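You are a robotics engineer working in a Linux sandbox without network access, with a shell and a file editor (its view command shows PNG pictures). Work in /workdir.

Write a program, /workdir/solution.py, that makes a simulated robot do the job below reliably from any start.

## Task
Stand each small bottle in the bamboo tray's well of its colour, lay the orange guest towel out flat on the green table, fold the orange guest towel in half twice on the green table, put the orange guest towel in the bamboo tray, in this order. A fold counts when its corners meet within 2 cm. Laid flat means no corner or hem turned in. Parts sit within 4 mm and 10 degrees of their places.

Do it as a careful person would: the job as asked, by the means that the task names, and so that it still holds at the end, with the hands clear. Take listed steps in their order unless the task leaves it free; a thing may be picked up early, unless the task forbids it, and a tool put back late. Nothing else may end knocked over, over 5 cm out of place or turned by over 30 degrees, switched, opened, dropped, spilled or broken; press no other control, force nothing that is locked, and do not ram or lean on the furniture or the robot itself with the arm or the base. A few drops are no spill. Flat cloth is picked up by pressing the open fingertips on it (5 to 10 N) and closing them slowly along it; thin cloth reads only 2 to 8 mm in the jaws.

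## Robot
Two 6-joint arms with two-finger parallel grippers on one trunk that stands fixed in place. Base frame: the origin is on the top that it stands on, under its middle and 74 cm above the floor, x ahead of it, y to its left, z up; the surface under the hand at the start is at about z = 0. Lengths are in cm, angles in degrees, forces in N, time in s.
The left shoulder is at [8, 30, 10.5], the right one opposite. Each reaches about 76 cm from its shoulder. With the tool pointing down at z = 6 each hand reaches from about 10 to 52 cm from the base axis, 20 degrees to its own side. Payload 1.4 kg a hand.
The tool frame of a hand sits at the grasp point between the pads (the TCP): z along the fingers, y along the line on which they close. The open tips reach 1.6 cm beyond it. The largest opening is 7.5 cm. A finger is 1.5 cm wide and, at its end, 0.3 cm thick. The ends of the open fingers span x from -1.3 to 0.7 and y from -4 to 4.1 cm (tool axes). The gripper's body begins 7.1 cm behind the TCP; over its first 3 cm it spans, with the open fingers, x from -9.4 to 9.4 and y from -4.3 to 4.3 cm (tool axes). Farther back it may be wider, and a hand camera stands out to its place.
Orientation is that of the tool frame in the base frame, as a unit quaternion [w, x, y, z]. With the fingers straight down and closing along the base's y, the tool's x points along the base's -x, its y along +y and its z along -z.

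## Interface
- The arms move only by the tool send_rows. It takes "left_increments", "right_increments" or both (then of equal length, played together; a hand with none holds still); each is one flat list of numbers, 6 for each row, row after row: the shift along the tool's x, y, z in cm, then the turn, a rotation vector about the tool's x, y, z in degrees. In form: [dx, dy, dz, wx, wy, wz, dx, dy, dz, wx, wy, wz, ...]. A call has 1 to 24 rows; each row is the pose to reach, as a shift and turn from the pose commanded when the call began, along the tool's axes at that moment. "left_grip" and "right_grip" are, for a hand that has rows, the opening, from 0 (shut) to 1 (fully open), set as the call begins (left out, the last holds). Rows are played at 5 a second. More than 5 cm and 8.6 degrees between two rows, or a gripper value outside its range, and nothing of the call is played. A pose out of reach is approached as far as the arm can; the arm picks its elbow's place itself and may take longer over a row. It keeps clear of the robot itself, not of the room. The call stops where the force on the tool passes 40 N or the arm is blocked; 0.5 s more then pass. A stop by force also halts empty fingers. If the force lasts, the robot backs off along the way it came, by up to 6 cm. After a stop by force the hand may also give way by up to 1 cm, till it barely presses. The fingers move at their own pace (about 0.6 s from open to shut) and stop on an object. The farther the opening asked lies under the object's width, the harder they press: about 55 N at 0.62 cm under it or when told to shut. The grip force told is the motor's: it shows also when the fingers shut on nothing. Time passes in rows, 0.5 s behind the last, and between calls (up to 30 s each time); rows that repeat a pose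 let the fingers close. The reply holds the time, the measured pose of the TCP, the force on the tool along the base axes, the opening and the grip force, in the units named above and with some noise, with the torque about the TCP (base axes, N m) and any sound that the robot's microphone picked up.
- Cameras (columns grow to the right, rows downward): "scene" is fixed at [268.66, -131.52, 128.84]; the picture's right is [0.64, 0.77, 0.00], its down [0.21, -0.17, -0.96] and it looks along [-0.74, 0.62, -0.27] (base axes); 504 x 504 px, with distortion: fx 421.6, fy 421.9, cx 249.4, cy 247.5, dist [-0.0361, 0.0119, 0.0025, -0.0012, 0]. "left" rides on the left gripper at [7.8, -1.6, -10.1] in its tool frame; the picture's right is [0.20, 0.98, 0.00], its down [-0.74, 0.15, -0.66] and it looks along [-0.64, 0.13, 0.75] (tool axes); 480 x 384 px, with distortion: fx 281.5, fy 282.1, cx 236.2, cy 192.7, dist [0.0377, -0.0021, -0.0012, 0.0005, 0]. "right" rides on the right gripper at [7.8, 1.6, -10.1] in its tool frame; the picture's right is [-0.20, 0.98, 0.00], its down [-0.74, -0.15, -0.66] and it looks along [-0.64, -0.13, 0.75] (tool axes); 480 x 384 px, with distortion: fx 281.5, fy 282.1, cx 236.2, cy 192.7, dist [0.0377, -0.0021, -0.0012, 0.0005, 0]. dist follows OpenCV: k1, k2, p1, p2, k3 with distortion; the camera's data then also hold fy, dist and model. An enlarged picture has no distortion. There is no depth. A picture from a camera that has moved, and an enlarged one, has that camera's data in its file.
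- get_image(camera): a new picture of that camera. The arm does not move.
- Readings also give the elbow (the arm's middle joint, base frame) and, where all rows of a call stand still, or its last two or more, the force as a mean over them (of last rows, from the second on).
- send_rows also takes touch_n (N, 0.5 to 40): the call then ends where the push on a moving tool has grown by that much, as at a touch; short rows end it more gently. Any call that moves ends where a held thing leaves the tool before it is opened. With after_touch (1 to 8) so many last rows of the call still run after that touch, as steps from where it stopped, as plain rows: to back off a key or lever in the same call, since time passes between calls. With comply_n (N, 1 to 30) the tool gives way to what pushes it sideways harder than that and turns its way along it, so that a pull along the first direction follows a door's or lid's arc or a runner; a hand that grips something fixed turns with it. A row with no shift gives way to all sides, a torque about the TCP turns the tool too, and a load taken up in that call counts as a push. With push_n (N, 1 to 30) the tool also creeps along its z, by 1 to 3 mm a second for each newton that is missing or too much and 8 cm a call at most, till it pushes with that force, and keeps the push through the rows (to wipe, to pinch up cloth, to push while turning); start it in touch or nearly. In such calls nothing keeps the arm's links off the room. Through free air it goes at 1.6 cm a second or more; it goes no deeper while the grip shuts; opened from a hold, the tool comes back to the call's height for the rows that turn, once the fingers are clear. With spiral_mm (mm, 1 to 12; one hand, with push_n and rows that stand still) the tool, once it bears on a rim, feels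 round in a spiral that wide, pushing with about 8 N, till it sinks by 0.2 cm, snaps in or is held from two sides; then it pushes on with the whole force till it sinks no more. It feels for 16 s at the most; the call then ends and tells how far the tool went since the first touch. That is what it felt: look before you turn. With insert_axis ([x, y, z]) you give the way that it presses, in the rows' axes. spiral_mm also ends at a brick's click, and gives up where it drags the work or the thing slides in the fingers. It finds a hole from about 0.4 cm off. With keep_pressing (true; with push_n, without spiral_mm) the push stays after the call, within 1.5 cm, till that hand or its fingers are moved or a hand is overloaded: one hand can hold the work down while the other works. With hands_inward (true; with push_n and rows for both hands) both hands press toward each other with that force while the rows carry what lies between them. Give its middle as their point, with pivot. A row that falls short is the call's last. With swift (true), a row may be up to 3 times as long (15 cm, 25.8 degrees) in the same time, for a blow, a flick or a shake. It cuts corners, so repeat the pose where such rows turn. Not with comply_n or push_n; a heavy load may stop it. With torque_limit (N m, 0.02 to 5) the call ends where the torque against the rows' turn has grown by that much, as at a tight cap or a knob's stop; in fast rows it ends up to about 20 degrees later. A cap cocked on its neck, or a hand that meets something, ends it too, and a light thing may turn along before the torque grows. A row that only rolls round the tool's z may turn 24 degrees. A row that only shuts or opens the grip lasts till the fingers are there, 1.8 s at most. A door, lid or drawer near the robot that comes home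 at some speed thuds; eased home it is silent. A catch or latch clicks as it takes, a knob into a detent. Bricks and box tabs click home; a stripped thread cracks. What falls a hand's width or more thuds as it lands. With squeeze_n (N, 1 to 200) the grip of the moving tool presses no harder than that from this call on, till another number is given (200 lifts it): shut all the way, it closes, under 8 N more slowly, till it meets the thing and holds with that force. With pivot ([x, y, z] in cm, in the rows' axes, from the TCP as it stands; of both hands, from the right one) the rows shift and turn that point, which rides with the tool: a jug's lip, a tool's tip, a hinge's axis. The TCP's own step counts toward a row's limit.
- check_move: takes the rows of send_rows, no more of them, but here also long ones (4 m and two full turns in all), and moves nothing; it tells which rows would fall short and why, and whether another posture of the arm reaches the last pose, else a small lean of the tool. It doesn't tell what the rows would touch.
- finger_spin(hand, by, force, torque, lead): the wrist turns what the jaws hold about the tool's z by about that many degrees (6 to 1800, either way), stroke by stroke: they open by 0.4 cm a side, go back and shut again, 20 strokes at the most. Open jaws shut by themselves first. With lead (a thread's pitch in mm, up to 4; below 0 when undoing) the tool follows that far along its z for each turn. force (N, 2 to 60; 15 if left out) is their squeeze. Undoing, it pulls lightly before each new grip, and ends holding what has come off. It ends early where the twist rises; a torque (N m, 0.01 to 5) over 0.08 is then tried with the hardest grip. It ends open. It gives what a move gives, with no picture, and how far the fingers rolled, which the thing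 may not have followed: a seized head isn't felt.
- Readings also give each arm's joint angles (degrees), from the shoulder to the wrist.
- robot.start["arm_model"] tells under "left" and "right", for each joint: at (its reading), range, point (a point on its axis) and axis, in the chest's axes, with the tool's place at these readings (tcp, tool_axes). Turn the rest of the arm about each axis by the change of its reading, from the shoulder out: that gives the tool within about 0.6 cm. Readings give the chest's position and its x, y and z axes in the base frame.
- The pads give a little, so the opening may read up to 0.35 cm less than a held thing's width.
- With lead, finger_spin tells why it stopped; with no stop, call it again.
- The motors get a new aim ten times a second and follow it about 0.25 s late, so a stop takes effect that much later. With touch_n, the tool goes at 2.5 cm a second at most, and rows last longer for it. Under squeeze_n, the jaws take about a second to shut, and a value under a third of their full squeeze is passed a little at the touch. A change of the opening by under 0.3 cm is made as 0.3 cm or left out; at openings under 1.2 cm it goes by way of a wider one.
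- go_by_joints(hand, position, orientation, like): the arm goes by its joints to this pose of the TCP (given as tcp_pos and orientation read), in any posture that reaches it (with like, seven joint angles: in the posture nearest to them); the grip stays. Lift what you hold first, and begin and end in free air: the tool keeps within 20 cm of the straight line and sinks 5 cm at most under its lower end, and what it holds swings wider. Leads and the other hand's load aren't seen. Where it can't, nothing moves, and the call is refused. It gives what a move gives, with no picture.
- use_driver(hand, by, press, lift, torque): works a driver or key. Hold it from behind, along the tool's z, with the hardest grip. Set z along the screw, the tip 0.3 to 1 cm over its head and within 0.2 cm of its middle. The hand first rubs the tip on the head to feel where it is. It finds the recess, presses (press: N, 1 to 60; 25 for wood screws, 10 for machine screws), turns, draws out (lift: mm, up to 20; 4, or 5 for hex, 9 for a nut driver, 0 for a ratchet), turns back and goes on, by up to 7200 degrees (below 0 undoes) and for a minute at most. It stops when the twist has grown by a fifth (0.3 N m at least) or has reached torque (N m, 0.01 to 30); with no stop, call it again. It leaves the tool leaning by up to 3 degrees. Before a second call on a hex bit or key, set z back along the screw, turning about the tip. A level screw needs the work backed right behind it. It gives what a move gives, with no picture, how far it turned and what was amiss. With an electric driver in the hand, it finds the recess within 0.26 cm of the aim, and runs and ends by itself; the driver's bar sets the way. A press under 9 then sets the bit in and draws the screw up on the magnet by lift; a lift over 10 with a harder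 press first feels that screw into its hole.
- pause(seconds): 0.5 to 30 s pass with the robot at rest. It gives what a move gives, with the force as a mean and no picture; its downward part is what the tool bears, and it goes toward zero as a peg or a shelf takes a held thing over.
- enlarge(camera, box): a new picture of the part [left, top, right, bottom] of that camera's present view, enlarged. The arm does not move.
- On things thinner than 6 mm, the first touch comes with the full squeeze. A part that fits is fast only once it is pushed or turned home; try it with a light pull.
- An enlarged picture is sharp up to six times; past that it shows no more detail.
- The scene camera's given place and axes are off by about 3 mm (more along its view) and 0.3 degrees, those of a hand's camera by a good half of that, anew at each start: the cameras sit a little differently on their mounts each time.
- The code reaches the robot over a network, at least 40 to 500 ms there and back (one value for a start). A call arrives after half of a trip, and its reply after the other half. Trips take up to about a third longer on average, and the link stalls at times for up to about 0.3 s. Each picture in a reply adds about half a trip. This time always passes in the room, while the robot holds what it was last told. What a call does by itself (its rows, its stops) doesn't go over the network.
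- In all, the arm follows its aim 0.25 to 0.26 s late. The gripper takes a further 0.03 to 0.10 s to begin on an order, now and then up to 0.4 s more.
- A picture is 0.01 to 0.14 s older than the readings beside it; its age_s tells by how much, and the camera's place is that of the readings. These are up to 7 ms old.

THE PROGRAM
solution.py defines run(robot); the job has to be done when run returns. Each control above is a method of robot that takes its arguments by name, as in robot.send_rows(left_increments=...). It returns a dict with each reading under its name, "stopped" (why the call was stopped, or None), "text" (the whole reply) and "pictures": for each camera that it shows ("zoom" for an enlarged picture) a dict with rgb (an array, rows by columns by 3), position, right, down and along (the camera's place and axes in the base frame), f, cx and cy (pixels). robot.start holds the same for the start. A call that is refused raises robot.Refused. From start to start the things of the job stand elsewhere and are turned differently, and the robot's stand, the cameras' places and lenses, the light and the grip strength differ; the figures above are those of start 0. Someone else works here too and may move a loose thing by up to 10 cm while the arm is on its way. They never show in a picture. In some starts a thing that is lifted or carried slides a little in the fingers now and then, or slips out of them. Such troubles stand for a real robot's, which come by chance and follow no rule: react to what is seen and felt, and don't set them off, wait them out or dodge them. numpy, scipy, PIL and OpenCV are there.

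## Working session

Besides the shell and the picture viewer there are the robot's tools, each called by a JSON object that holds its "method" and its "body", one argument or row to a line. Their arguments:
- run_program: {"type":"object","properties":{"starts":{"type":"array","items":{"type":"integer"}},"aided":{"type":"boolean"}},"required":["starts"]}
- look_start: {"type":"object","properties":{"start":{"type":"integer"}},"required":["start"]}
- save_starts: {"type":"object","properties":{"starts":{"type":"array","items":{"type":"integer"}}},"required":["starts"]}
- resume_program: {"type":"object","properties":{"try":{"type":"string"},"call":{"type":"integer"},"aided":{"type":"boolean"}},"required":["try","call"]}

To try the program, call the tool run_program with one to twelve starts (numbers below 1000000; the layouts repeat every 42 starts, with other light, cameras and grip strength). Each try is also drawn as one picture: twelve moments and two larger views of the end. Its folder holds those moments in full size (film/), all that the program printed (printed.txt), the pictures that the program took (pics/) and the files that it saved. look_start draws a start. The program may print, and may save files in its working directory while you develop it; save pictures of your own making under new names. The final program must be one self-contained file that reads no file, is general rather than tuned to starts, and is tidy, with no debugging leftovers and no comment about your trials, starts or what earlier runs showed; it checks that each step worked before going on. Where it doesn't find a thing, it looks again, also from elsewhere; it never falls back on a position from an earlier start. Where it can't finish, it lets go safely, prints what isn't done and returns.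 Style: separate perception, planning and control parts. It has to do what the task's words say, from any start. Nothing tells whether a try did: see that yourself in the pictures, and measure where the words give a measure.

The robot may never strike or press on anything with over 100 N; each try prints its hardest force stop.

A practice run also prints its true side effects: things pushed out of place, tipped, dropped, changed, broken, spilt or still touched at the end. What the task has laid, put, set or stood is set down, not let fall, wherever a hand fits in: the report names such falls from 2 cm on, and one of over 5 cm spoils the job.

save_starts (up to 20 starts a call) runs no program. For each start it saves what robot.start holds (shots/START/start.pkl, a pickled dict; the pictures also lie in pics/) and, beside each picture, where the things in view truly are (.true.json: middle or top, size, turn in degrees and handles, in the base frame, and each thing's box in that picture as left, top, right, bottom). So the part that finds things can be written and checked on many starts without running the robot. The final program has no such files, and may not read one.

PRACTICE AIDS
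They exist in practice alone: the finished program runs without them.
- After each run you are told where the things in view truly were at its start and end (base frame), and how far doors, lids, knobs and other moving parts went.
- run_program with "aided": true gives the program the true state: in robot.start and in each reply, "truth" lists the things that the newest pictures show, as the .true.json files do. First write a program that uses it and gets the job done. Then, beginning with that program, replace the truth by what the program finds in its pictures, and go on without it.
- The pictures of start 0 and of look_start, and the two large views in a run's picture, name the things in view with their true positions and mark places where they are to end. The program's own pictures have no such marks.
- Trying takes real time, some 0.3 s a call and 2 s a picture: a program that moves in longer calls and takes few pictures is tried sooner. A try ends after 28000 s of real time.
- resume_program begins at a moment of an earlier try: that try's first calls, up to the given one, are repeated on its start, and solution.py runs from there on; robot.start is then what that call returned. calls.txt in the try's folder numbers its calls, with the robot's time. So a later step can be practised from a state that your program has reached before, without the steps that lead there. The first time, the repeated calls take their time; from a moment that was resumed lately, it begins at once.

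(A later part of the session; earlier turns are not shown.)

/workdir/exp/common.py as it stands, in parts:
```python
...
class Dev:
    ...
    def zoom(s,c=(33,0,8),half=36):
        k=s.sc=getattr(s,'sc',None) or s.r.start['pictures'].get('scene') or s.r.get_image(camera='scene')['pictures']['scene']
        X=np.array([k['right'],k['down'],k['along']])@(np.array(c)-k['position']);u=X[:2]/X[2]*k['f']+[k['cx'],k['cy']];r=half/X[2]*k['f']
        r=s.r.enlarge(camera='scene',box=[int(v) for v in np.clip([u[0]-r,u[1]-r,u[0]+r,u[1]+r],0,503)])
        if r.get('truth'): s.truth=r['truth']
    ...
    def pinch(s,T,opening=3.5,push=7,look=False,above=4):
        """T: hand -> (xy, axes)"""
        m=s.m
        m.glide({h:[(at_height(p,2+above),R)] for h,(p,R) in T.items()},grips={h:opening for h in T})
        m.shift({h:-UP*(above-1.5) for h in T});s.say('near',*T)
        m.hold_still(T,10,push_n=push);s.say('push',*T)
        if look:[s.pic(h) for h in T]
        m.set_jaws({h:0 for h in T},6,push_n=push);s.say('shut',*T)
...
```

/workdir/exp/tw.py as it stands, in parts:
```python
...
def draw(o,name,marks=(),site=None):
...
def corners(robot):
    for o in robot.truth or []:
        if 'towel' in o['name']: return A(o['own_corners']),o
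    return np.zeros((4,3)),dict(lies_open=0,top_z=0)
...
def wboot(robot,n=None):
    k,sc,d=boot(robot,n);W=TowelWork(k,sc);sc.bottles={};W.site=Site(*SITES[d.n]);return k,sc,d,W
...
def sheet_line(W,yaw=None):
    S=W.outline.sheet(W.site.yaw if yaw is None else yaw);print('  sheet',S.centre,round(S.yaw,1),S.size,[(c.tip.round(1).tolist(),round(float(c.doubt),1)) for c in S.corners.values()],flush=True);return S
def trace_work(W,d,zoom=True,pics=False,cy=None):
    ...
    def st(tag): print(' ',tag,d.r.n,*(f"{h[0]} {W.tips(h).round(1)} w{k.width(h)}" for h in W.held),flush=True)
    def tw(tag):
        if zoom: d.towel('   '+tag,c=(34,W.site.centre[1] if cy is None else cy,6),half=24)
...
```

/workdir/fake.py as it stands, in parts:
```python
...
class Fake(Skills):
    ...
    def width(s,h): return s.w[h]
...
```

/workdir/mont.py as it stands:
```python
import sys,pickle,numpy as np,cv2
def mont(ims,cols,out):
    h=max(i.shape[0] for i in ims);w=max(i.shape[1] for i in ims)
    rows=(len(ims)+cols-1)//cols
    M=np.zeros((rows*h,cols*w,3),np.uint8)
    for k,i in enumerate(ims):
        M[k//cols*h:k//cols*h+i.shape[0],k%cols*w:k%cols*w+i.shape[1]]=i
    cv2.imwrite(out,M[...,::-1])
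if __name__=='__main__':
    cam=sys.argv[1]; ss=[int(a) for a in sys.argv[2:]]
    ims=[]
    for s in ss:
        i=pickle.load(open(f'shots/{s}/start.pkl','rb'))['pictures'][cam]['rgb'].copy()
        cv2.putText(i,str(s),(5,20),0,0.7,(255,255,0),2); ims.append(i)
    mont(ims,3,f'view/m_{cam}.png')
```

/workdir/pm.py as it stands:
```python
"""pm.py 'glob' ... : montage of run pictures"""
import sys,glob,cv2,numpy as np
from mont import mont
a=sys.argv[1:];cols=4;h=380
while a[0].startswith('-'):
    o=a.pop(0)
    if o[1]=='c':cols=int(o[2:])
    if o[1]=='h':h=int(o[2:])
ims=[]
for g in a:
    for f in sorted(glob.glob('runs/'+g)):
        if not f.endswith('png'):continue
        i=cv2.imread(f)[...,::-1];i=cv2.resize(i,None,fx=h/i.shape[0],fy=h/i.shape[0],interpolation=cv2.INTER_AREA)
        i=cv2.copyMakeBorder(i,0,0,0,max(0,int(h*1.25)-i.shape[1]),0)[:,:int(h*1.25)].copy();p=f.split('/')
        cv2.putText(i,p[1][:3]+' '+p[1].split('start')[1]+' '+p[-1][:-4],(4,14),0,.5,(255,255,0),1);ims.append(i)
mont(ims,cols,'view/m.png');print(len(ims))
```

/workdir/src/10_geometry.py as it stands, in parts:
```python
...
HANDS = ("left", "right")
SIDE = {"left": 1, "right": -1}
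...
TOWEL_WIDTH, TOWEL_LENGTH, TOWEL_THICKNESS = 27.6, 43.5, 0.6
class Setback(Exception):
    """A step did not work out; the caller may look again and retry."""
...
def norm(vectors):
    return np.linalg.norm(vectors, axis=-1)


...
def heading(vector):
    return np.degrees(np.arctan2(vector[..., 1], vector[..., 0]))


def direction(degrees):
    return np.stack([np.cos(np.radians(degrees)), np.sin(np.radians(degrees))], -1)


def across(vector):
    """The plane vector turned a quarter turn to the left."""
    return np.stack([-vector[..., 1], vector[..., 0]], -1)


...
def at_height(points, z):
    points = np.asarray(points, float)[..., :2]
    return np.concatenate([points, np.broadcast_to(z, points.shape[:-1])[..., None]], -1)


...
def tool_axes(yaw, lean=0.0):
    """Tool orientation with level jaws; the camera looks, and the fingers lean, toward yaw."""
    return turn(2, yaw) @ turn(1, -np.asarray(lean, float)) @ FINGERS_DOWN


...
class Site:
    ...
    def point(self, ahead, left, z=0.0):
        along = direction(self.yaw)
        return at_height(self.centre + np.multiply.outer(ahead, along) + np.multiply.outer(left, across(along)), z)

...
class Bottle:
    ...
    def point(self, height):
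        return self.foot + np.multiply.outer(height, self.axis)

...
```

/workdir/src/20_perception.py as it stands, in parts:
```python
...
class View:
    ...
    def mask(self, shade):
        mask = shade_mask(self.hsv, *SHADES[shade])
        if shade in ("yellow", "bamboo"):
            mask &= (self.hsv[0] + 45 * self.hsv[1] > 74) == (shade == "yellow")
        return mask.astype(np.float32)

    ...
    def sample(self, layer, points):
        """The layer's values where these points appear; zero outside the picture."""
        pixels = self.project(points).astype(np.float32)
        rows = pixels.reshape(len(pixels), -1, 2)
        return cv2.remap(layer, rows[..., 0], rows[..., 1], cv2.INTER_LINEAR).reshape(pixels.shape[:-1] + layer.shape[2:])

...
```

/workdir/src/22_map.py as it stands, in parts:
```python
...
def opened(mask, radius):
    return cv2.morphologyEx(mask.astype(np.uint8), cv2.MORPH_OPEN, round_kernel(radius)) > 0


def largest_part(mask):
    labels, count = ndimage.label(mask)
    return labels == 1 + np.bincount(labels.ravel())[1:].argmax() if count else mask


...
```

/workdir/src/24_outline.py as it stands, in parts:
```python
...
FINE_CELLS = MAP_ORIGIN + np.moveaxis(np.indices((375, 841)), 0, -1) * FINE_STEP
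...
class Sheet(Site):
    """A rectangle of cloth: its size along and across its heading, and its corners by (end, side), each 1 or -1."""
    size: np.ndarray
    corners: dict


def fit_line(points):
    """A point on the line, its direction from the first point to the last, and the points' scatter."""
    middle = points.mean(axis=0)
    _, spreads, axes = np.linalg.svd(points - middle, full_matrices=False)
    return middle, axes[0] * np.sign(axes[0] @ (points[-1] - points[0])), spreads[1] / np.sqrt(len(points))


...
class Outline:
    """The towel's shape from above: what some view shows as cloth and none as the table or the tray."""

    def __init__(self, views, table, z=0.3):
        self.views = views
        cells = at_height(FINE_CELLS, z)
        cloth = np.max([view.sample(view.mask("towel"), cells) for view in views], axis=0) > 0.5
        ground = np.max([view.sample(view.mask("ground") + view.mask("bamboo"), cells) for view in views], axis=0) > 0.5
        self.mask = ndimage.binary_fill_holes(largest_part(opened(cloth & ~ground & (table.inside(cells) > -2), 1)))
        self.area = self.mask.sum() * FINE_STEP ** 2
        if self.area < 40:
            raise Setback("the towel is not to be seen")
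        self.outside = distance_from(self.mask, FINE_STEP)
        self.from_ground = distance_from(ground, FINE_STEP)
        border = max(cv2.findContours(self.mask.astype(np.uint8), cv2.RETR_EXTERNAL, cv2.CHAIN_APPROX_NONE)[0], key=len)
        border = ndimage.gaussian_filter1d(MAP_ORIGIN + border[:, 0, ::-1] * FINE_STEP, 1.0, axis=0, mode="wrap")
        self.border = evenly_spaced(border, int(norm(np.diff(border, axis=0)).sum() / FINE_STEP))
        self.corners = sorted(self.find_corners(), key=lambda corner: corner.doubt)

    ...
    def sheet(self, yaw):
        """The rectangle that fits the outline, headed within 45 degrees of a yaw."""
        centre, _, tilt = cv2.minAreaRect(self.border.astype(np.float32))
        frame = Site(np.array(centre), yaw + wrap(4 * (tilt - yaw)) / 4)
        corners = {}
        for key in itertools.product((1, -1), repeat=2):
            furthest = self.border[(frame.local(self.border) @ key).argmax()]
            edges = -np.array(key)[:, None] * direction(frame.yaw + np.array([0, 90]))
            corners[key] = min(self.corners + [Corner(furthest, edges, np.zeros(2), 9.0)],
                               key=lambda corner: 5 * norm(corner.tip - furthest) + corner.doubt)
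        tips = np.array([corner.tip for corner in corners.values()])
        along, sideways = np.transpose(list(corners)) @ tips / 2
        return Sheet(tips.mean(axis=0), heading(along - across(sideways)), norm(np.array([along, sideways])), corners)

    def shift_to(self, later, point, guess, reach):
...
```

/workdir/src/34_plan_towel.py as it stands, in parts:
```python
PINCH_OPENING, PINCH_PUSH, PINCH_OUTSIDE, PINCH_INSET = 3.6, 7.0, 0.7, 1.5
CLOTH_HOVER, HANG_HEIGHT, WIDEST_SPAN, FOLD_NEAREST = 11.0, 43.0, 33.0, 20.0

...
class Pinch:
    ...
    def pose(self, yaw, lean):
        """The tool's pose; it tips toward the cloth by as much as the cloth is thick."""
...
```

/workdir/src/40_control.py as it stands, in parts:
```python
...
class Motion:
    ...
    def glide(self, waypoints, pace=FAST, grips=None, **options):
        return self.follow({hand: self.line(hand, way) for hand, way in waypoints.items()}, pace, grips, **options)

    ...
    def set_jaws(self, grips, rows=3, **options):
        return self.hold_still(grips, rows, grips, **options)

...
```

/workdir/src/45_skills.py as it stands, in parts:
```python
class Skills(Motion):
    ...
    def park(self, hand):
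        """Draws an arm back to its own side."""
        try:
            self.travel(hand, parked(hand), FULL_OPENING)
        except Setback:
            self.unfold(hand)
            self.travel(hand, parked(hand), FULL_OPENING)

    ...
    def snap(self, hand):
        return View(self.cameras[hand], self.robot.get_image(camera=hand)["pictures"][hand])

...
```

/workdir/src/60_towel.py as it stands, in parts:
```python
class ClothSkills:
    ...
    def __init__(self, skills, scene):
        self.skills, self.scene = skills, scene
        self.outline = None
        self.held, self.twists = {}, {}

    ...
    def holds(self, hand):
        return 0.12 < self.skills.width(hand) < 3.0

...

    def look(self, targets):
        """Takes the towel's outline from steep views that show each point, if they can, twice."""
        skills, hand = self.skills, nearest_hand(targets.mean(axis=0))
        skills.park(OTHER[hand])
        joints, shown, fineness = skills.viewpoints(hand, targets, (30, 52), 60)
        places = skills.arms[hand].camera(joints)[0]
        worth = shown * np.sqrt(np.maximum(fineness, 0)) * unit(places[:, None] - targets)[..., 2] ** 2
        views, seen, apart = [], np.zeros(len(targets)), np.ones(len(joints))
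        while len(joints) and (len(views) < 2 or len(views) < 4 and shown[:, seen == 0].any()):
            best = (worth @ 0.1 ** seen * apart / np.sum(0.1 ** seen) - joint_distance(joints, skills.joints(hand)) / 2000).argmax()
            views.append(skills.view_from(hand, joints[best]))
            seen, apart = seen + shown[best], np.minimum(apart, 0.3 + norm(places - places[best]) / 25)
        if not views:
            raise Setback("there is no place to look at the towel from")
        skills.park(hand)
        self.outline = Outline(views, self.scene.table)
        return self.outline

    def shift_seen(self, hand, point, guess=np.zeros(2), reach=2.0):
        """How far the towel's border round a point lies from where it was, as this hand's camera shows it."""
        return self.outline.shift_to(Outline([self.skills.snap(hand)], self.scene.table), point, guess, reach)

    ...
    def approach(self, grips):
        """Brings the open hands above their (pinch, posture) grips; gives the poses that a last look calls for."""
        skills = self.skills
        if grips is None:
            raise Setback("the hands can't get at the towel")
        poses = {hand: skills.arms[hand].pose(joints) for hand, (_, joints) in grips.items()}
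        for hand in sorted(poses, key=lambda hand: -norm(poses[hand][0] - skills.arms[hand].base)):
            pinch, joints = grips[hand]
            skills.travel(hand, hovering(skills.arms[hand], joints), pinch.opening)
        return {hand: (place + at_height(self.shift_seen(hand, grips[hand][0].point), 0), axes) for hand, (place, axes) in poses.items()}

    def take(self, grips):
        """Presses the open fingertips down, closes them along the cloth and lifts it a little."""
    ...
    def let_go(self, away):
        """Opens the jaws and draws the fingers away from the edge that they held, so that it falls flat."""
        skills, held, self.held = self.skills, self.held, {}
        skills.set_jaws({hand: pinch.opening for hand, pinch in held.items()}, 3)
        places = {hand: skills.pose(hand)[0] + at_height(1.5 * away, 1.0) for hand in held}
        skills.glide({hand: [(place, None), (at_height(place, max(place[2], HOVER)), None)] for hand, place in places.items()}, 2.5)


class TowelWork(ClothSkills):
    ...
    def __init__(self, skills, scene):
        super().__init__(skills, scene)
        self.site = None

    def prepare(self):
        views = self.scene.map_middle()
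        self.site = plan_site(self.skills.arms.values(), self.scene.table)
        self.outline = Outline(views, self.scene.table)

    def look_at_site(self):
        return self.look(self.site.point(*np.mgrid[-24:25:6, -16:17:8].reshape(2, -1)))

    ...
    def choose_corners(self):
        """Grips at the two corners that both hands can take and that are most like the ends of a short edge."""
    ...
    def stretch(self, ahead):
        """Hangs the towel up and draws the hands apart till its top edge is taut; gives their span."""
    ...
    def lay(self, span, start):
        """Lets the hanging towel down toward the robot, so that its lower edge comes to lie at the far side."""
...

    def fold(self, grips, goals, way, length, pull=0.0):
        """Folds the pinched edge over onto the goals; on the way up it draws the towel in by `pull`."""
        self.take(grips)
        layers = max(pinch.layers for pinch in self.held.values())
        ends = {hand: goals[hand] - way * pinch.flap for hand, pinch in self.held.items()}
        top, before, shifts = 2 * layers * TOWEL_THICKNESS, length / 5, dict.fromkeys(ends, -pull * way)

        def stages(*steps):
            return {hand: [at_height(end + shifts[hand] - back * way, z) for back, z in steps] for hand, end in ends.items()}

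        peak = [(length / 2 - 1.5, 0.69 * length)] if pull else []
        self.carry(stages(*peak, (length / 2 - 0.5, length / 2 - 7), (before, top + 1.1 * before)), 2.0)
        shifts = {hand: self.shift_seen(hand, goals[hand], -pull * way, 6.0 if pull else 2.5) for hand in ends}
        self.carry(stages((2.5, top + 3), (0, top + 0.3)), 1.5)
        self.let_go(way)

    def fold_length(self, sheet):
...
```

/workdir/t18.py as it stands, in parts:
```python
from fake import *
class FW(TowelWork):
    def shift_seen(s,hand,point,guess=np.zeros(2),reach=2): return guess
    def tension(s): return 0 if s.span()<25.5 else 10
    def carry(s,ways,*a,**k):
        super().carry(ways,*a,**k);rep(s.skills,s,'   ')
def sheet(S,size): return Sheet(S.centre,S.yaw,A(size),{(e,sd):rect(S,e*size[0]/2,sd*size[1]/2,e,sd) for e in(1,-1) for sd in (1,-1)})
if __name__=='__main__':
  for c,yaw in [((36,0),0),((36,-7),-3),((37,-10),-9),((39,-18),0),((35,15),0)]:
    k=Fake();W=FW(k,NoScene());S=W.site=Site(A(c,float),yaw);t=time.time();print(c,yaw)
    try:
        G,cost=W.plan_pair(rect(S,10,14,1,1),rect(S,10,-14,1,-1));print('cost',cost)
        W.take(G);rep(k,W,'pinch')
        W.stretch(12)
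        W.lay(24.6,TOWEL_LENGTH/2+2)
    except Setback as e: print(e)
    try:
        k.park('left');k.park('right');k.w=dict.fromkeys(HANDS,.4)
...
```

View /workdir/view/m.png

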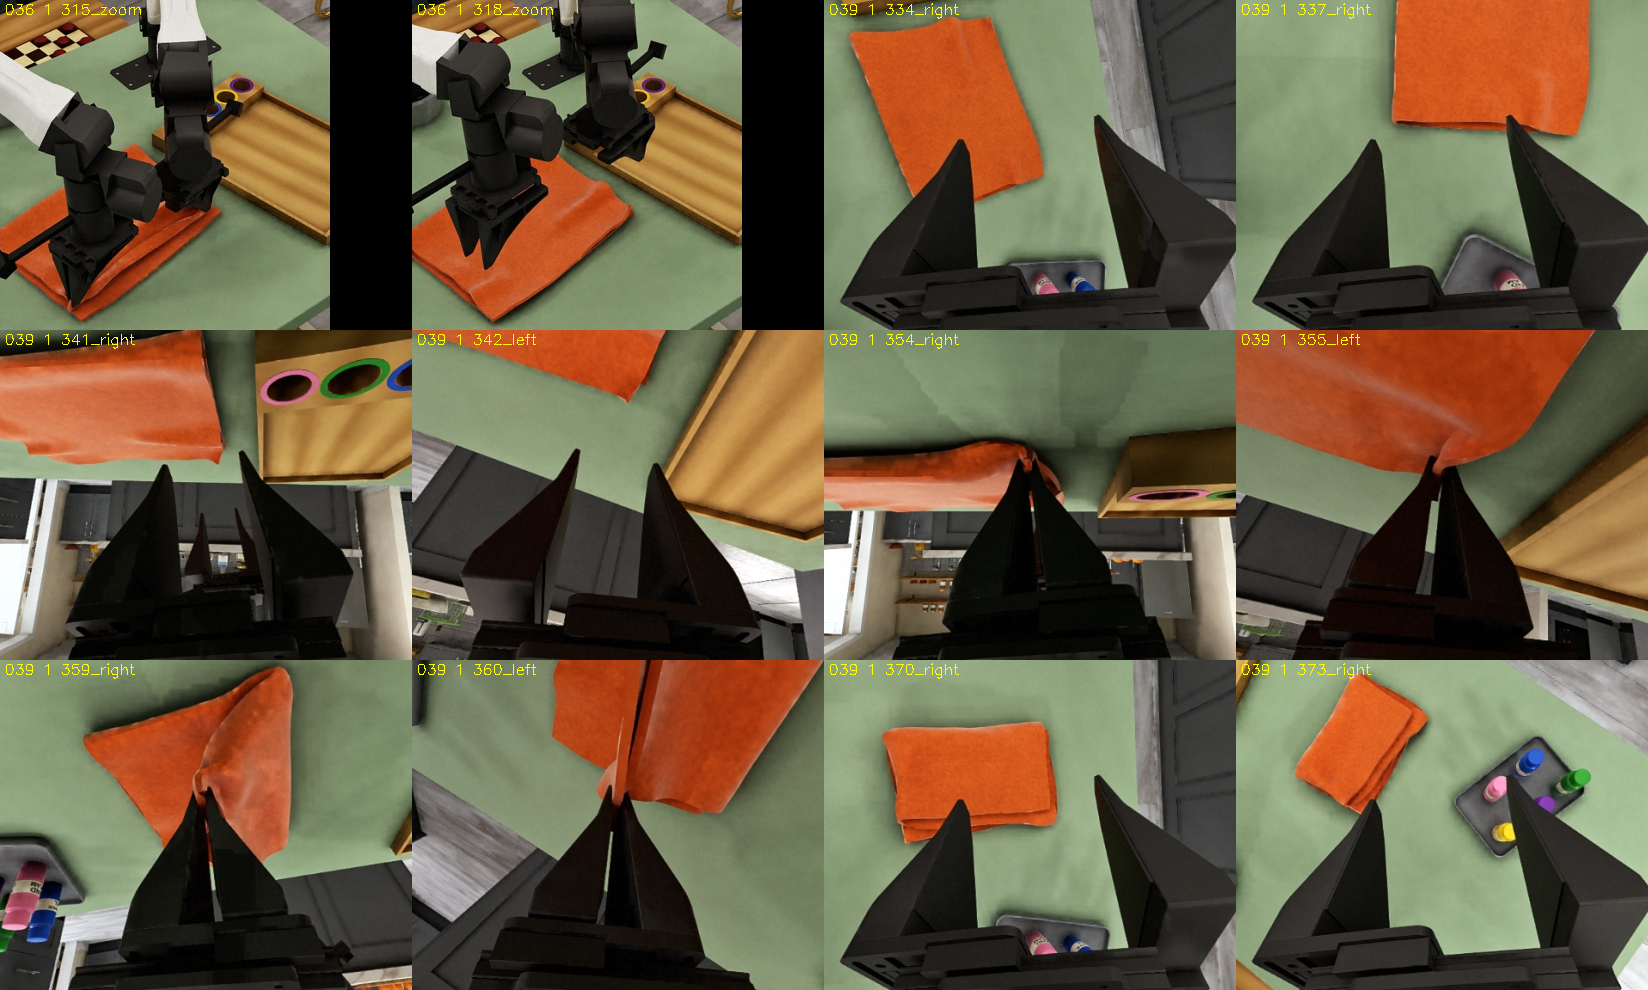

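```bash
cd /workdir
python3 - <<'E'
p='src/24_outline.py';s=open(p).read()
s=s.replace('''    def __init__(self, views, table, z=0.3):
        self.views = views
        cells = at_height(FINE_CELLS, z)
        cloth = np.max([view.sample(view.mask("towel"), cells) for view in views], axis=0) > 0.5
        ground = np.max([view.sample(view.mask("ground") + view.mask("bamboo"), cells) for view in views], axis=0) > 0.5
        self.mask = ndimage.binary_fill_holes(largest_part(opened(cloth & ~ground & (table.inside(cells) > -2), 1)))
''','''    def __init__(self, views, table, layers=1):
        self.views, self.layers = views, layers
        levels = [at_height(FINE_CELLS, TOWEL_THICKNESS * (layer - 0.5)) for layer in {1, min(layers, 2)}]
        cloth = np.max([view.sample(view.mask("towel"), levels[0]) for view in views], axis=0) > 0.5
        ground = np.max([view.sample(view.mask("ground") + view.mask("bamboo"), cells) for view in views for cells in levels], axis=0) > 0.5
        self.mask = ndimage.binary_fill_holes(largest_part(opened(cloth & ~ground & (table.inside(FINE_CELLS) > -2), 1)))
''')
s=s.replace('''    size: np.ndarray
    corners: dict
''','''    size: np.ndarray
    corners: dict
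    raggedness: float

    def measures(self, length, width, tolerance):
        """Is it a neat rectangle of this size?"""
        tips = np.array([corner.tip for corner in self.corners.values()]).reshape(2, 2, 2)
        errors = np.concatenate([norm(tips[0] - tips[1]) - length, norm(tips[:, 0] - tips[:, 1]) - width])
        return np.abs(errors).max() < tolerance and self.raggedness < tolerance
''')
s=s.replace('''        return Sheet(tips.mean(axis=0), heading(along - across(sideways)), norm(np.array([along, sideways])), corners)
''','''        polygon = tips[[0, 1, 3, 2]].astype(np.float32)
        raggedness = max(abs(cv2.pointPolygonTest(polygon, point, True)) for point in self.border[::3].tolist())
        return Sheet(tips.mean(axis=0), heading(along - across(sideways)), norm(np.array([along, sideways])), corners, raggedness)
''')
open(p,'w').write(s)

p='src/60_towel.py';s=open(p).read()
s=s.replace('''    def look(self, targets):''','''    def look(self, targets, layers=1):''')
s=s.replace("self.outline = Outline(views, self.scene.table)\n        return self.outline","self.outline = Outline(views, self.scene.table, layers)\n        return self.outline")
s=s.replace("Outline([self.skills.snap(hand)], self.scene.table), point, guess, reach)","Outline([self.skills.snap(hand)], self.scene.table, self.outline.layers), point, guess, reach)")
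s=s.replace('''        return {hand: (place + at_height(self.shift_seen(hand, grips[hand][0].point), 0), axes) for hand, (place, axes) in poses.items()}
''','''        for hand, (pinch, _) in grips.items():
            place, axes = poses[hand]
            poses[hand] = place + at_height(pinch.inward * (self.shift_seen(hand, pinch.point) @ pinch.inward), 0), axes
        return poses
''')
s=s.replace('''    def fold(self, grips''','''    def spread(self):
        """Hangs the towel from two corners and lays it down again, till it lies flat."""
        whole = False
        for _ in range(SPREAD_ROUNDS):
            sheet = self.look_at_site().sheet(self.site.yaw)
            if sheet.measures(TOWEL_LENGTH, TOWEL_WIDTH, 1.4):
                return sheet
            try:
                self.take(self.choose_corners())
                span = self.stretch(12)
                whole = abs(span - (TOWEL_WIDTH - 2 * PINCH_INSET)) < 2.2 and not whole
                self.lay(span, TOWEL_LENGTH / 2 + 2 if whole else 12)
            except Setback as setback:
                print(f"Trying again: {setback}.")
                self.free_hands()
        raise Setback("the towel does not come to lie flat")

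    def free_hands(self):
        """Lowers what is still held onto the site, lets it go and draws both arms back."""
        skills = self.skills
        holding = [hand for hand in self.held if self.holds(hand)]
        empty = [hand for hand in self.held if hand not in holding]
        if empty:
            skills.set_jaws(dict.fromkeys(empty, PINCH_OPENING))
        for hand in empty:
            skills.park(hand)
        ways = {hand: [(at_height(skills.pose(hand)[0], 3.0), None)] for hand in holding}
        if holding and max(self.tips(hand)[2] for hand in holding) > 6:
            ways = {hand: [(self.site.point(-12, SIDE[hand] * (len(holding) - 1) * min(self.span(), 24) / 2, z), axes) for z, axes in (
                (12, tool_axes(heading(self.site.centre - skills.arms[hand].base[:2]))), (3, None))] for hand in holding}
        if holding:
            skills.glide(ways, 2.5)
            self.held = {hand: self.held[hand] for hand in holding}
            self.let_go(-direction(self.site.yaw))
        self.held = {}
        for hand in sorted(HANDS, key=lambda hand: -SIDE[hand] * skills.pose(hand)[0][1]):
            skills.park(hand)

    def fold(self, grips''')
s=s.replace('''        shifts = {hand: self.shift_seen(hand, goals[hand], -pull * way, 6.0 if pull else 2.5) for hand in ends}
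''','''        shifts = {hand: self.shift_seen(hand, goals[hand], -pull * way, 6.0 if pull else 2.5) for hand in ends}
        if not pull:
            shifts = {hand: way * (shift @ way) for hand, shift in shifts.items()}
''')
open(p,'w').write(s)
p='src/34_plan_towel.py';s=open(p).read()
s=s.replace("CLOTH_HOVER, HANG","SPREAD_ROUNDS = 10\nCLOTH_HOVER, HANG")
open(p,'w').write(s)
p='t18.py';s=open(p).read()
s=s.replace("for sd in (1,-1)})","for sd in (1,-1)},0)")
open(p,'w').write(s)
p='exp/tw.py';s=open(p).read()
s=s.replace("for c in S.corners.values()],flush=True)","for c in S.corners.values()],'rag',round(S.raggedness,1),flush=True)")
s+='''
def hook(W,name,after,before=None):
    f=getattr(W,name)
    def g(*a,**kw):
        if before: before(*a,**kw)
        r=f(*a,**kw);after(r);return r
    setattr(W,name,g)
def trace_spread(robot,W,d):
    k=W.skills;st={}
    def looked(o):
        C,t=corners(robot);st['C']=C;draw(W.outline,f'{robot.n:03d}',C,W.site);S=o.sheet(W.site.yaw)
        print(f"n{robot.n} t{k.readings['clock']:.0f} open {t['lies_open']} area {o.area:.0f} size {S.size.round(1)} rag {S.raggedness:.1f} z {C[:,2]}",flush=True)
    def chosen(G):
        print('  pick',*(f"{h[0]} c{norm(st['C'][:,:2]-p.point).argmin()} d{norm(st['C'][:,:2]-p.point).min():.1f}" for h,(p,q) in G.items()),end=' ')
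    def stretched(span):
        print(f'span {span:.1f} w',[k.width(h) for h in HANDS],flush=True);d.zoom(c=(42,W.site.centre[1],22),half=32)
    hook(W,'look',looked);hook(W,'choose_corners',chosen);hook(W,'stretch',stretched)
'''
open(p,'w').write(s)
E
cat > exp/e17.py <<'E'
SPREAD_ROUNDS=5
@guarded
def run(robot):
    k,sc,d,W=wboot(robot);old=W.site;trace_spread(robot,W,d)
    W.prepare();print('site',W.site,'was',old)
    W.spread()
E
./build.sh exp/common.py exp/tw.py exp/e17.py
```

```text
(no output)
```

{"method": "run_program", "body": {
  "starts": [1,3,8,14,17,26,32,39],
  "aided": true
}}

```text
start 1: the program ran to its end; ended at 271 s after 154 calls; force stops 0; side effects: guest towel is still touched; picture: runs/040_start1/film.png
truly, at the start (base frame, cm): bamboo tray middle [37.5, 28.3, 1.3], turned 102.0 degrees; small hand cream bottle middle [42.3, -31.2, 4.3], turned 75.0 degrees; small bath foam bottle middle [49.6, -39.6, 4.3], turned 75.0 degrees; small shower gel bottle middle [48.3, -32.8, 4.3], turned 75.0 degrees; small sun lotion bottle middle [37.7, -36.3, 4.3], turned 75.0 degrees; small pillow mist bottle middle [43.7, -38.0, 4.3], turned 75.0 degrees; orange guest towel middle [40.5, -7.4, 2.0], its own corners [[37.7, -16.3, 0.3], [45.3, -4.3, 0.3], [49.2, 0.9, 2.8], [32.4, -15.0, 0.3]], 27% lying open; green table top [28.0, -5.0, 0.0], turned 90.0 degrees; bamboo tray top [40.2, 28.8, 0.6], turned 102.0 degrees; small grey tray middle [44.5, -35.0, 0.7], turned 75.0 degrees
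truly, at the end (base frame, cm): bamboo tray middle [37.5, 28.3, 1.3], turned 102.0 degrees; small hand cream bottle middle [42.3, -31.2, 4.3], turned 75.0 degrees; small bath foam bottle middle [49.6, -39.6, 4.3], turned 75.0 degrees; small shower gel bottle middle [48.3, -32.8, 4.3], turned 75.0 degrees; small sun lotion bottle middle [37.7, -36.3, 4.3], turned 75.0 degrees; small pillow mist bottle middle [43.7, -38.0, 4.3], turned 75.0 degrees; orange guest towel middle [31.3, -5.7, 1.1], its own corners [[12.8, -6.0, 0.3], [50.8, -12.3, 2.3], [47.9, 1.2, 0.5], [15.7, 4.9, 0.3]], 56% lying open; green table top [28.0, -5.0, 0.0], turned 90.0 degrees; bamboo tray top [40.2, 28.8, 0.6], turned 102.0 degrees; small grey tray middle [44.5, -35.0, 0.7], turned 75.0 degrees
site Site(centre=array([34.5, -4. ]), yaw=-6) was Site(centre=array([36., -2.]), yaw=3)
n43 t74 open 0.27 area 305 size [10.4 24.2] rag 5.1 z [0.3 0.3 2.8 0.3]
  pick l c1 d10.9 r c0 d4.0 span 33.1 w [0.48, 0.37]
n82 t140 open 0.4 area 496 size [15.6 30.6] rag 5.0 z [0.5 0.3 1.6 0.3]
  pick l c2 d2.0 r c3 d0.9 span 33.1 w [0.18, 0.24]
n126 t223 open 0.53 area 684 size [15.3 43.5] rag 2.8 z [0.5 1.1 0.6 0.3]
  pick l c3 d0.4 r c0 d3.0 span 14.0 w [0.18, 0.24]
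Trying again: the towel has slipped from the fingers.
FAILED 154 Setback('the right arm was stopped on its way') ['run:2171', 'spread:1938', 'free_hands:1949', 'park:1355', 'travel:1347']

start 3: the program ran to its end; ended at 357 s after 193 calls; force stops 0; side effects: none; picture: runs/040_start3/film.png
truly, at the start (base frame, cm): bamboo tray middle [42.1, 35.1, 1.3], turned 85.0 degrees; small hand cream bottle middle [33.5, -27.5, 4.3], turned 100.0 degrees; small bath foam bottle middle [43.7, -32.1, 4.3], turned 100.0 degrees; small shower gel bottle middle [39.6, -26.5, 4.3], turned 100.0 degrees; small sun lotion bottle middle [31.5, -34.2, 4.3], turned 100.0 degrees; small pillow mist bottle middle [37.6, -33.1, 4.3], turned 100.0 degrees; orange guest towel middle [40.5, 2.6, 2.0], its own corners [[37.7, -6.3, 0.3], [45.3, 5.7, 0.3], [49.2, 10.9, 2.8], [32.4, -5.0, 0.3]], 27% lying open; bamboo tray top [44.8, 34.9, 0.6], turned 85.0 degrees; small grey tray middle [37.1, -30.1, 0.7], turned 100.0 degrees; rosehip tea tin middle [25.4, 36.0, -26.6], turned 90.0 degrees; sugar lumps carton middle [25.4, 43.9, -25.0], turned 90.0 degrees
truly, at the end (base frame, cm): bamboo tray middle [42.1, 35.1, 1.3], turned 85.0 degrees; small hand cream bottle middle [33.5, -27.5, 4.3], turned 100.0 degrees; small bath foam bottle middle [43.7, -32.1, 4.3], turned 100.0 degrees; small shower gel bottle middle [39.6, -26.5, 4.3], turned 100.0 degrees; small sun lotion bottle middle [31.5, -34.2, 4.3], turned 100.0 degrees; small pillow mist bottle middle [37.6, -33.1, 4.3], turned 100.0 degrees; orange guest towel middle [21.4, -1.1, 0.9], its own corners [[22.2, -23.6, 0.4], [30.9, 19.1, 0.3], [12.7, 18.6, 1.7], [14.0, -21.5, 0.3]], 49% lying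 open; green table top [28.0, 5.0, 0.0], turned 90.0 degrees; bamboo tray top [44.8, 34.9, 0.6], turned 85.0 degrees; small grey tray middle [37.1, -30.1, 0.7], turned 100.0 degrees; sugar lumps carton middle [25.4, 43.9, -25.0], turned 90.0 degrees
site Site(centre=array([35.,  0.]), yaw=0) was Site(centre=array([36.,  0.]), yaw=0)
n43 t75 open 0.27 area 294 size [12.2 22.3] rag 4.2 z [0.3 0.3 2.8 0.3]
  pick l c1 d10.3 r c0 d3.9 span 33.1 w [0.51, 0.36]
n88 t149 open 0.32 area 371 size [ 2.9 38.6] rag 8.5 z [0.9 0.3 1.4 0.3]
  pick l c1 d6.6 r c3 d1.2 Trying again: the pinch did not take the towel.
n113 t199 open 0.33 area 438 size [13.4 31.2] rag 4.4 z [0.3 0.3 0.6 0.3]
  pick l c2 d0.5 r c3 d0.9 STOPPED 122 stopped in row 4 (left hand): the held thing left the tool; the commanded pose is now the 
Trying again: the pinch did not take the towel.
n141 t254 open 0.35 area 442 size [14.2 29.7] rag 4.2 z [0.7 0.3 0.3 0.3]
  pick l c2 d0.1 r c3 d1.1 span 33.1 w [0.24, 0.27]
n184 t335 open 0.49 area 525 size [15.5 36.8] rag 2.0 z [0.4 0.3 1.7 0.3]
  pick l c1 d0.2 r c2 d1.3 Trying again: something is in the way of the towel.
FAILED 193 Setback('the towel does not come to lie flat') ['run:2171', 'spread:1939']

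start 8: the program ran to its end; ended at 498 s after 216 calls; force stops 0; side effects: none; picture: runs/040_start8/film.png
truly, at the start (base frame, cm): bamboo tray middle [33.5, 27.9, 1.3], turned 91.0 degrees; small hand cream bottle middle [39.2, -31.8, 4.3], turned 106.0 degrees; small bath foam bottle middle [49.9, -35.2, 4.3], turned 106.0 degrees; small shower gel bottle middle [45.2, -30.1, 4.3], turned 106.0 degrees; small sun lotion bottle middle [38.0, -38.6, 4.3], turned 106.0 degrees; small pillow mist bottle middle [43.9, -36.9, 4.3], turned 106.0 degrees; orange guest towel middle [40.5, -7.4, 2.0], its own corners [[37.7, -16.3, 0.3], [45.3, -4.3, 0.3], [49.2, 0.9, 2.8], [32.4, -15.0, 0.3]], 27% lying open; green table top [28.0, -5.0, 0.0], turned 90.0 degrees; bamboo tray top [36.2, 27.9, 0.6], turned 91.0 degrees; small grey tray middle [43.1, -33.9, 0.7], turned 106.0 degrees
truly, at the end (base frame, cm): bamboo tray middle [33.5, 27.9, 1.3], turned 91.0 degrees; small hand cream bottle middle [39.2, -31.8, 4.3], turned 106.0 degrees; small bath foam bottle middle [49.9, -35.2, 4.3], turned 106.0 degrees; small shower gel bottle middle [45.2, -30.1, 4.3], turned 106.0 degrees; small sun lotion bottle middle [38.0, -38.6, 4.3], turned 106.0 degrees; small pillow mist bottle middle [43.9, -36.9, 4.3], turned 106.0 degrees; orange guest towel middle [30.1, -6.0, 0.4], its own corners [[12.8, 10.8, 0.6], [46.8, 5.1, 0.3], [41.3, -21.6, 0.3], [7.9, -15.8, 1.2]], 89% lying open; green table top [28.0, -5.0, 0.0], turned 90.0 degrees; bamboo tray top [36.2, 27.9, 0.6], turned 91.0 degrees; small grey tray middle [43.1, -33.9, 0.7], turned 106.0 degrees
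site Site(centre=array([34. , -5.5]), yaw=-9) was Site(centre=array([36., -1.]), yaw=0)
n48 t110 open 0.27 area 306 size [10.  24.6] rag 5.1 z [0.3 0.3 2.8 0.3]
  pick l c2 d0.8 r c3 d1.4 span 33.1 w [0.21, 0.39]
n91 t205 open 0.65 area 731 size [21.5 35.6] rag 8.2 z [0.3 0.3 1.1 0.3]
  pick l c1 d1.0 r c2 d4.5 span 20.2 w [0.24, 0.33]
n129 t295 open 0.81 area 1008 size [34.3 27.1] rag 3.9 z [0.3 0.9 2.1 0.3]
  pick l c0 d1.4 r c3 d1.4 span 25.6 w [0.24, 0.27]
n166 t380 open 0.92 area 1122 size [39.8 27.8] rag 1.9 z [0.5 0.3 0.3 2.2]
  pick l c1 d3.7 r c2 d3.9 Trying again: the pinch did not take the towel.
n191 t438 open 0.91 area 1120 size [39.4 27.7] rag 0.8 z [0.4 0.3 0.3 2.3]
  pick l c0 d1.1 r c3 d1.6 span 25.7 w [0.21, 0.24]
FAILED 216 Setback('the towel does not come to lie flat') ['run:2171', 'spread:1939']

start 14: the program ran to its end; ended at 461 s after 220 calls; force stops 0; side effects: guest towel is still touched; picture: runs/040_start14/film.png
truly, at the start (base frame, cm): bamboo tray middle [41.9, 22.9, 1.3], turned 91.0 degrees; small hand cream bottle middle [38.6, -32.3, 4.3], turned 72.0 degrees; small bath foam bottle middle [45.5, -41.1, 4.3], turned 72.0 degrees; small shower gel bottle middle [44.5, -34.2, 4.3], turned 72.0 degrees; small sun lotion bottle middle [33.7, -37.2, 4.3], turned 72.0 degrees; small pillow mist bottle middle [39.6, -39.1, 4.3], turned 72.0 degrees; orange guest towel middle [40.5, -7.4, 2.0], its own corners [[37.7, -16.3, 0.3], [45.3, -4.3, 0.3], [49.2, 0.9, 2.8], [32.4, -15.0, 0.3]], 27% lying open; green table top [28.0, -5.0, 0.0], turned 90.0 degrees; bamboo tray top [44.6, 23.0, 0.6], turned 91.0 degrees; small grey tray middle [40.6, -36.2, 0.7], turned 72.0 degrees
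truly, at the end (base frame, cm): bamboo tray middle [41.9, 22.9, 1.3], turned 91.0 degrees; small hand cream bottle middle [38.6, -32.3, 4.3], turned 72.0 degrees; small bath foam bottle middle [45.5, -41.1, 4.3], turned 72.0 degrees; small shower gel bottle middle [44.5, -34.2, 4.3], turned 72.0 degrees; small sun lotion bottle middle [33.7, -37.2, 4.3], turned 72.0 degrees; small pillow mist bottle middle [39.6, -39.1, 4.3], turned 72.0 degrees; orange guest towel middle [32.1, -6.1, 0.6], its own corners [[17.5, 7.2, 3.5], [45.6, 7.5, 0.3], [45.5, -19.3, 0.4], [16.3, -18.9, 2.0]], 78% lying open; green table top [28.0, -5.0, 0.0], turned 90.0 degrees; bamboo tray top [44.6, 23.0, 0.6], turned 91.0 degrees; small grey tray middle [40.6, -36.2, 0.7], turned 72.0 degrees; apricot jam pot middle [25.4, 18.1, -28.2], turned 90.0 degrees; divider tray middle [14.0, -36.0, -29.5], turned 90.0 degrees; breakfast goods tray middle [14.0, 26.0, -30.3], turned 90.0 degrees
site Site(centre=array([36.5, -5. ]), yaw=0) was Site(centre=array([36., -5.]), yaw=0)
n47 t101 open 0.27 area 248 size [13.3 20.6] rag 2.6 z [0.3 0.3 2.8 0.3]
  pick l c1 d10.6 r c3 d3.7 span 28.3 w [0.47, 0.23]
n92 t188 open 0.44 area 450 size [ 8.6 37.3] rag 6.1 z [0.3 0.3 1.3 0.3]
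  pick l c2 d7.6 r c0 d2.2 span 22.6 w [0.23, 0.43]
n129 t264 open 0.81 area 928 size [29.8 33.8] rag 12.4 z [0.3 0.3 2.  1.1]
  pick l c0 d0.8 r c3 d1.6 span 22.9 w [0.23, 0.23]
n162 t337 open 0.79 area 965 size [34.7 28.7] rag 4.3 z [1.2 0.3 0.3 0.9]
  pick l c1 d3.4 r c2 d2.1 span 26.2 w [0.35, 0.27]
n197 t410 open 0.89 area 1066 size [38.5 27.4] rag 1.9 z [0.3 0.9 1.7 0.3]
  pick l c0 d1.4 r c3 d1.6 span 24.4 w [0.27, 0.27]
FAILED 220 Setback('the towel does not come to lie flat') ['run:2171', 'spread:1939']

start 17: the program ran to its end; ended at 349 s after 196 calls; force stops 0; side effects: none; picture: runs/040_start17/film.png
truly, at the start (base frame, cm): bamboo tray middle [39.7, 30.5, 1.3], turned 91.0 degrees; small hand cream bottle middle [39.3, -33.1, 4.3], turned 93.0 degrees; small bath foam bottle middle [48.9, -38.8, 4.3], turned 93.0 degrees; small shower gel bottle middle [45.5, -32.8, 4.3], turned 93.0 degrees; small sun lotion bottle middle [36.5, -39.5, 4.3], turned 93.0 degrees; small pillow mist bottle middle [42.7, -39.1, 4.3], turned 93.0 degrees; orange guest towel middle [40.5, -2.4, 2.0], its own corners [[37.7, -11.3, 0.3], [45.3, 0.7, 0.3], [49.2, 5.9, 2.8], [32.4, -10.0, 0.3]], 27% lying open; green table top [28.0, 0.0, 0.0], turned 90.0 degrees; bamboo tray top [42.4, 30.6, 0.6], turned 91.0 degrees; small grey tray middle [42.6, -36.0, 0.7], turned 93.0 degrees
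truly, at the end (base frame, cm): bamboo tray middle [39.7, 30.5, 1.3], turned 91.0 degrees; small hand cream bottle middle [39.3, -33.1, 4.3], turned 93.0 degrees; small bath foam bottle middle [48.9, -38.8, 4.3], turned 93.0 degrees; small shower gel bottle middle [45.5, -32.8, 4.3], turned 93.0 degrees; small sun lotion bottle middle [36.5, -39.5, 4.3], turned 93.0 degrees; small pillow mist bottle middle [42.7, -39.1, 4.3], turned 93.0 degrees; orange guest towel middle [28.3, -5.8, 0.8], its own corners [[42.5, 11.4, 0.3], [42.5, -15.2, 1.4], [28.2, -17.2, 2.0], [15.3, 13.4, 1.1]], 68% lying open; green table top [28.0, 0.0, 0.0], turned 90.0 degrees; bamboo tray top [42.4, 30.6, 0.6], turned 91.0 degrees; small grey tray middle [42.6, -36.0, 0.7], turned 93.0 degrees
site Site(centre=array([35.,  0.]), yaw=0) was Site(centre=array([36.,  0.]), yaw=0)
n43 t72 open 0.27 area 304 size [13.2 22.7] rag 4.0 z [0.3 0.3 2.8 0.3]
  pick l c2 d0.6 r c3 d1.1 Trying again: the towel is not where it was.
n64 t108 open 0.27 area 295 size [ 9.5 24.5] rag 4.8 z [0.3 0.3 2.8 0.3]
  pick l c2 d1.7 r c0 d5.4 Trying again: the pinch did not take the towel.
n92 t155 open 0.27 area 310 size [10.6 23.3] rag 4.4 z [0.3 0.3 1.3 0.3]
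  pick l c2 d3.6 r c0 d5.0 span 33.1 w [0.26, 0.4]
n131 t221 open 0.38 area 482 size [11.8 40.5] rag 4.5 z [0.9 0.3 2.3 0.5]
  pick l c2 d8.6 r c1 d1.2 span 21.5 w [0.31, 0.24]
n171 t297 open 0.56 area 683 size [30.7 21.1] rag 4.6 z [0.3 0.3 1.8 1.2]
  pick l c3 d0.6 r c2 d12.5 span 24.9 w [0.24, 0.66]
FAILED 196 Setback('the towel does not come to lie flat') ['run:2171', 'spread:1939']

start 26: the program ran to its end; ended at 439 s after 246 calls; force stops 0; side effects: guest towel is still touched; picture: runs/040_start26/film.png
truly, at the start (base frame, cm): bamboo tray middle [36.6, 25.8, 1.3], turned 94.0 degrees; small hand cream bottle middle [32.5, -37.8, 4.3], turned 89.0 degrees; small bath foam bottle middle [41.7, -44.1, 4.3], turned 89.0 degrees; small shower gel bottle middle [38.7, -37.8, 4.3], turned 89.0 degrees; small sun lotion bottle middle [29.3, -43.9, 4.3], turned 89.0 degrees; small pillow mist bottle middle [35.5, -44.0, 4.3], turned 89.0 degrees; orange guest towel middle [35.5, -12.4, 2.0], its own corners [[32.7, -21.3, 0.3], [40.3, -9.3, 0.3], [44.2, -4.1, 2.8], [27.4, -20.0, 0.3]], 27% lying open; green table top [23.0, -10.0, 0.0], turned 90.0 degrees; bamboo tray top [39.3, 26.0, 0.6], turned 94.0 degrees; small grey tray middle [35.5, -40.9, 0.7], turned 89.0 degrees
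truly, at the end (base frame, cm): bamboo tray middle [36.6, 25.8, 1.3], turned 94.0 degrees; small hand cream bottle middle [32.5, -37.8, 4.3], turned 89.0 degrees; small bath foam bottle middle [41.7, -44.1, 4.3], turned 89.0 degrees; small shower gel bottle middle [38.7, -37.8, 4.3], turned 89.0 degrees; small sun lotion bottle middle [29.3, -43.9, 4.3], turned 89.0 degrees; small pillow mist bottle middle [35.5, -44.0, 4.3], turned 89.0 degrees; orange guest towel middle [27.3, -1.4, 0.5], its own corners [[13.1, -16.2, 0.4], [45.6, -14.9, 0.3], [44.8, 12.5, 0.3], [15.7, 10.4, 2.0]], 84% lying open; green table top [23.0, -10.0, 0.0], turned 90.0 degrees; bamboo tray top [39.3, 26.0, 0.6], turned 94.0 degrees; small grey tray middle [35.5, -40.9, 0.7], turned 89.0 degrees
site Site(centre=array([33.5, -1.5]), yaw=0) was Site(centre=array([35., -4.]), yaw=0)
n47 t85 open 0.27 area 303 size [10.2 23.9] rag 5.1 z [0.3 0.3 2.8 0.3]
  pick l c2 d1.1 r c0 d5.8 span 33.1 w [0.17, 0.27]
n94 t162 open 0.55 area 625 size [14.5 38.6] rag 4.0 z [0.3 0.3 4.3 0.3]
  pick l c1 d2.4 r c3 d11.5 span 23.0 w [0.36, 0.27]
n131 t232 open 0.73 area 816 size [26.9 27.6] rag 8.9 z [2.6 0.5 0.3 0.7]
  pick l c2 d1.3 r c3 d1.3 span 28.6 w [0.25, 0.25]
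n174 t307 open 0.55 area 587 size [19.6 32.7] rag 9.9 z [0.3 0.4 0.3 2.1]
  pick l c2 d1.1 r c1 d0.6 span 24.4 w [0.27, 0.25]
n221 t390 open 1.0 area 1198 size [43.9 27.3] rag 4.5 z [0.3 0.3 0.8 1. ]
  pick l c3 d1.0 r c0 d1.3 span 25.9 w [0.25, 0.25]
FAILED 246 Setback('the towel does not come to lie flat') ['run:2171', 'spread:1939']

start 32: the program ran to its end; ended at 306 s after 158 calls; force stops 0; side effects: guest towel is still touched; picture: runs/040_start32/film.png
truly, at the start (base frame, cm): bamboo tray middle [28.9, 11.1, 1.3], turned 83.0 degrees; small hand cream bottle middle [41.3, -43.8, 4.3], turned 66.0 degrees; small bath foam bottle middle [47.2, -53.2, 4.3], turned 66.0 degrees; small shower gel bottle middle [46.9, -46.3, 4.3], turned 66.0 degrees; small sun lotion bottle middle [35.9, -48.1, 4.3], turned 66.0 degrees; small pillow mist bottle middle [41.5, -50.7, 4.3], turned 66.0 degrees; orange guest towel middle [40.5, -17.4, 2.0], its own corners [[37.7, -26.3, 0.3], [45.3, -14.3, 0.3], [49.2, -9.1, 2.8], [32.4, -25.0, 0.3]], 27% lying open; green table top [28.0, -15.0, 0.0], turned 90.0 degrees; bamboo tray top [31.6, 10.7, 0.6], turned 83.0 degrees; small grey tray middle [42.8, -47.9, 0.7], turned 66.0 degrees
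truly, at the end (base frame, cm): bamboo tray middle [28.9, 11.1, 1.3], turned 83.0 degrees; small hand cream bottle middle [41.3, -43.8, 4.3], turned 66.0 degrees; small bath foam bottle middle [47.2, -53.2, 4.3], turned 66.0 degrees; small shower gel bottle middle [46.9, -46.3, 4.3], turned 66.0 degrees; small sun lotion bottle middle [35.9, -48.1, 4.3], turned 66.0 degrees; small pillow mist bottle middle [41.5, -50.7, 4.3], turned 66.0 degrees; orange guest towel middle [19.3, -26.5, 0.8], its own corners [[30.3, -40.3, 0.3], [18.8, -4.2, 2.6], [10.3, -9.2, 1.0], [22.4, -46.2, 0.3]], 67% lying open; green table top [28.0, -15.0, 0.0], turned 90.0 degrees; bamboo tray top [31.6, 10.7, 0.6], turned 83.0 degrees
site Site(centre=array([ 34.5, -22. ]), yaw=18) was Site(centre=array([ 39., -18.]), yaw=-3)
n51 t91 open 0.27 area 141 size [ 9.1 13.7] rag 2.5 z [0.3 0.3 2.8 0.3]
  pick l c2 d4.2 r c1 d5.9 Trying again: the towel is not where it was.
n75 t143 open 0.27 area 256 size [23.5  8.4] rag 5.2 z [0.3 0.3 2.8 0.3]
  pick l c1 d8.9 r c0 d9.0 Trying again: the towel is not where it was.
n97 t186 open 0.27 area 301 size [12.2 21.9] rag 3.8 z [0.3 0.3 2.8 0.3]
  pick l c2 d1.9 r c3 d0.7 span 33.1 w [0.24, 0.44]
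n144 t278 open 0.67 area 754 size [16.  40.8] rag 7.3 z [0.3 0.3 1.  0.3]
  pick l c2 d3.8 r c1 d0.3 Trying again: the pinch did not take the towel.
FAILED 158 Setback('the left arm was stopped on its way') ['run:2171', 'spread:1938', 'free_hands:1949', 'park:1355', 'travel:1347']

start 39: the program ran to its end; ended at 441 s after 237 calls; force stops 0; side effects: none; picture: runs/040_start39/film.png
truly, at the start (base frame, cm): bamboo tray middle [24.2, 58.1, 1.3], turned 78.0 degrees; small hand cream bottle middle [28.0, -8.3, 4.3], turned 107.0 degrees; small bath foam bottle middle [38.7, -11.5, 4.3], turned 107.0 degrees; small shower gel bottle middle [33.9, -6.5, 4.3], turned 107.0 degrees; small sun lotion bottle middle [26.8, -15.1, 4.3], turned 107.0 degrees; small pillow mist bottle middle [32.7, -13.3, 4.3], turned 107.0 degrees; orange guest towel middle [35.5, 17.6, 2.0], its own corners [[32.7, 8.7, 0.3], [40.3, 20.7, 0.3], [44.2, 25.9, 2.8], [27.4, 10.0, 0.3]], 27% lying open; green table top [23.0, 20.0, 0.0], turned 90.0 degrees; bamboo tray top [26.8, 57.5, 0.6], turned 78.0 degrees; small grey tray middle [31.8, -10.3, 0.7], turned 107.0 degrees
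truly, at the end (base frame, cm): bamboo tray middle [24.2, 58.1, 1.3], turned 78.0 degrees; orange guest towel middle [27.5, -8.4, 1.4], its own corners [[39.2, -25.0, 0.3], [9.1, -18.1, 3.2], [16.3, 7.4, 2.4], [45.9, 1.5, 0.3]], 80% lying open; green table top [23.0, 20.0, 0.0], turned 90.0 degrees; bamboo tray top [26.8, 57.5, 0.6], turned 78.0 degrees
site Site(centre=array([31.5, -7.5]), yaw=-12) was Site(centre=array([35., 15.]), yaw=0)
n46 t85 open 0.27 area 161 size [15.8  8.5] rag 4.2 z [0.3 0.3 2.8 0.3]
  pick l c3 d1.3 r c0 d8.1 span 21.8 w [0.32, 0.43]
n90 t159 open 0.55 area 673 size [29.7 20.7] rag 3.9 z [0.3 0.3 2.9 3. ]
  pick l c3 d4.9 r c0 d6.8 span 26.4 w [0.26, 0.28]
Trying again: a hand with the towel was stopped on its way.
n136 t249 open 0.83 area 990 size [36.9 25.1] rag 2.4 z [0.4 0.3 0.3 1.1]
  pick l c2 d1.1 r c1 d2.7 span 24.0 w [0.23, 0.28]
n171 t315 open 0.87 area 953 size [38.8 27.6] rag 9.4 z [0.3 1.3 0.3 0.3]
  pick l c2 d1.3 r c1 d1.3 span 26.0 w [0.23, 0.23]
n212 t393 open 0.96 area 1117 size [42.3 25.1] rag 3.7 z [0.3 0.5 0.8 0.3]
  pick l c2 d1.0 r c1 d1.2 span 25.7 w [0.23, 0.25]
FAILED 237 Setback('the towel does not come to lie flat') ['run:2171', 'spread:1939']
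```

```bash
cd /workdir; python3 pm.py -c5 -h290 '040_start8/pics/o_*.png' '040_start14/pics/o_*.png' '040_start26/pics/o_*.png' '040_start39/pics/o_*.png'
```

```text
20
```

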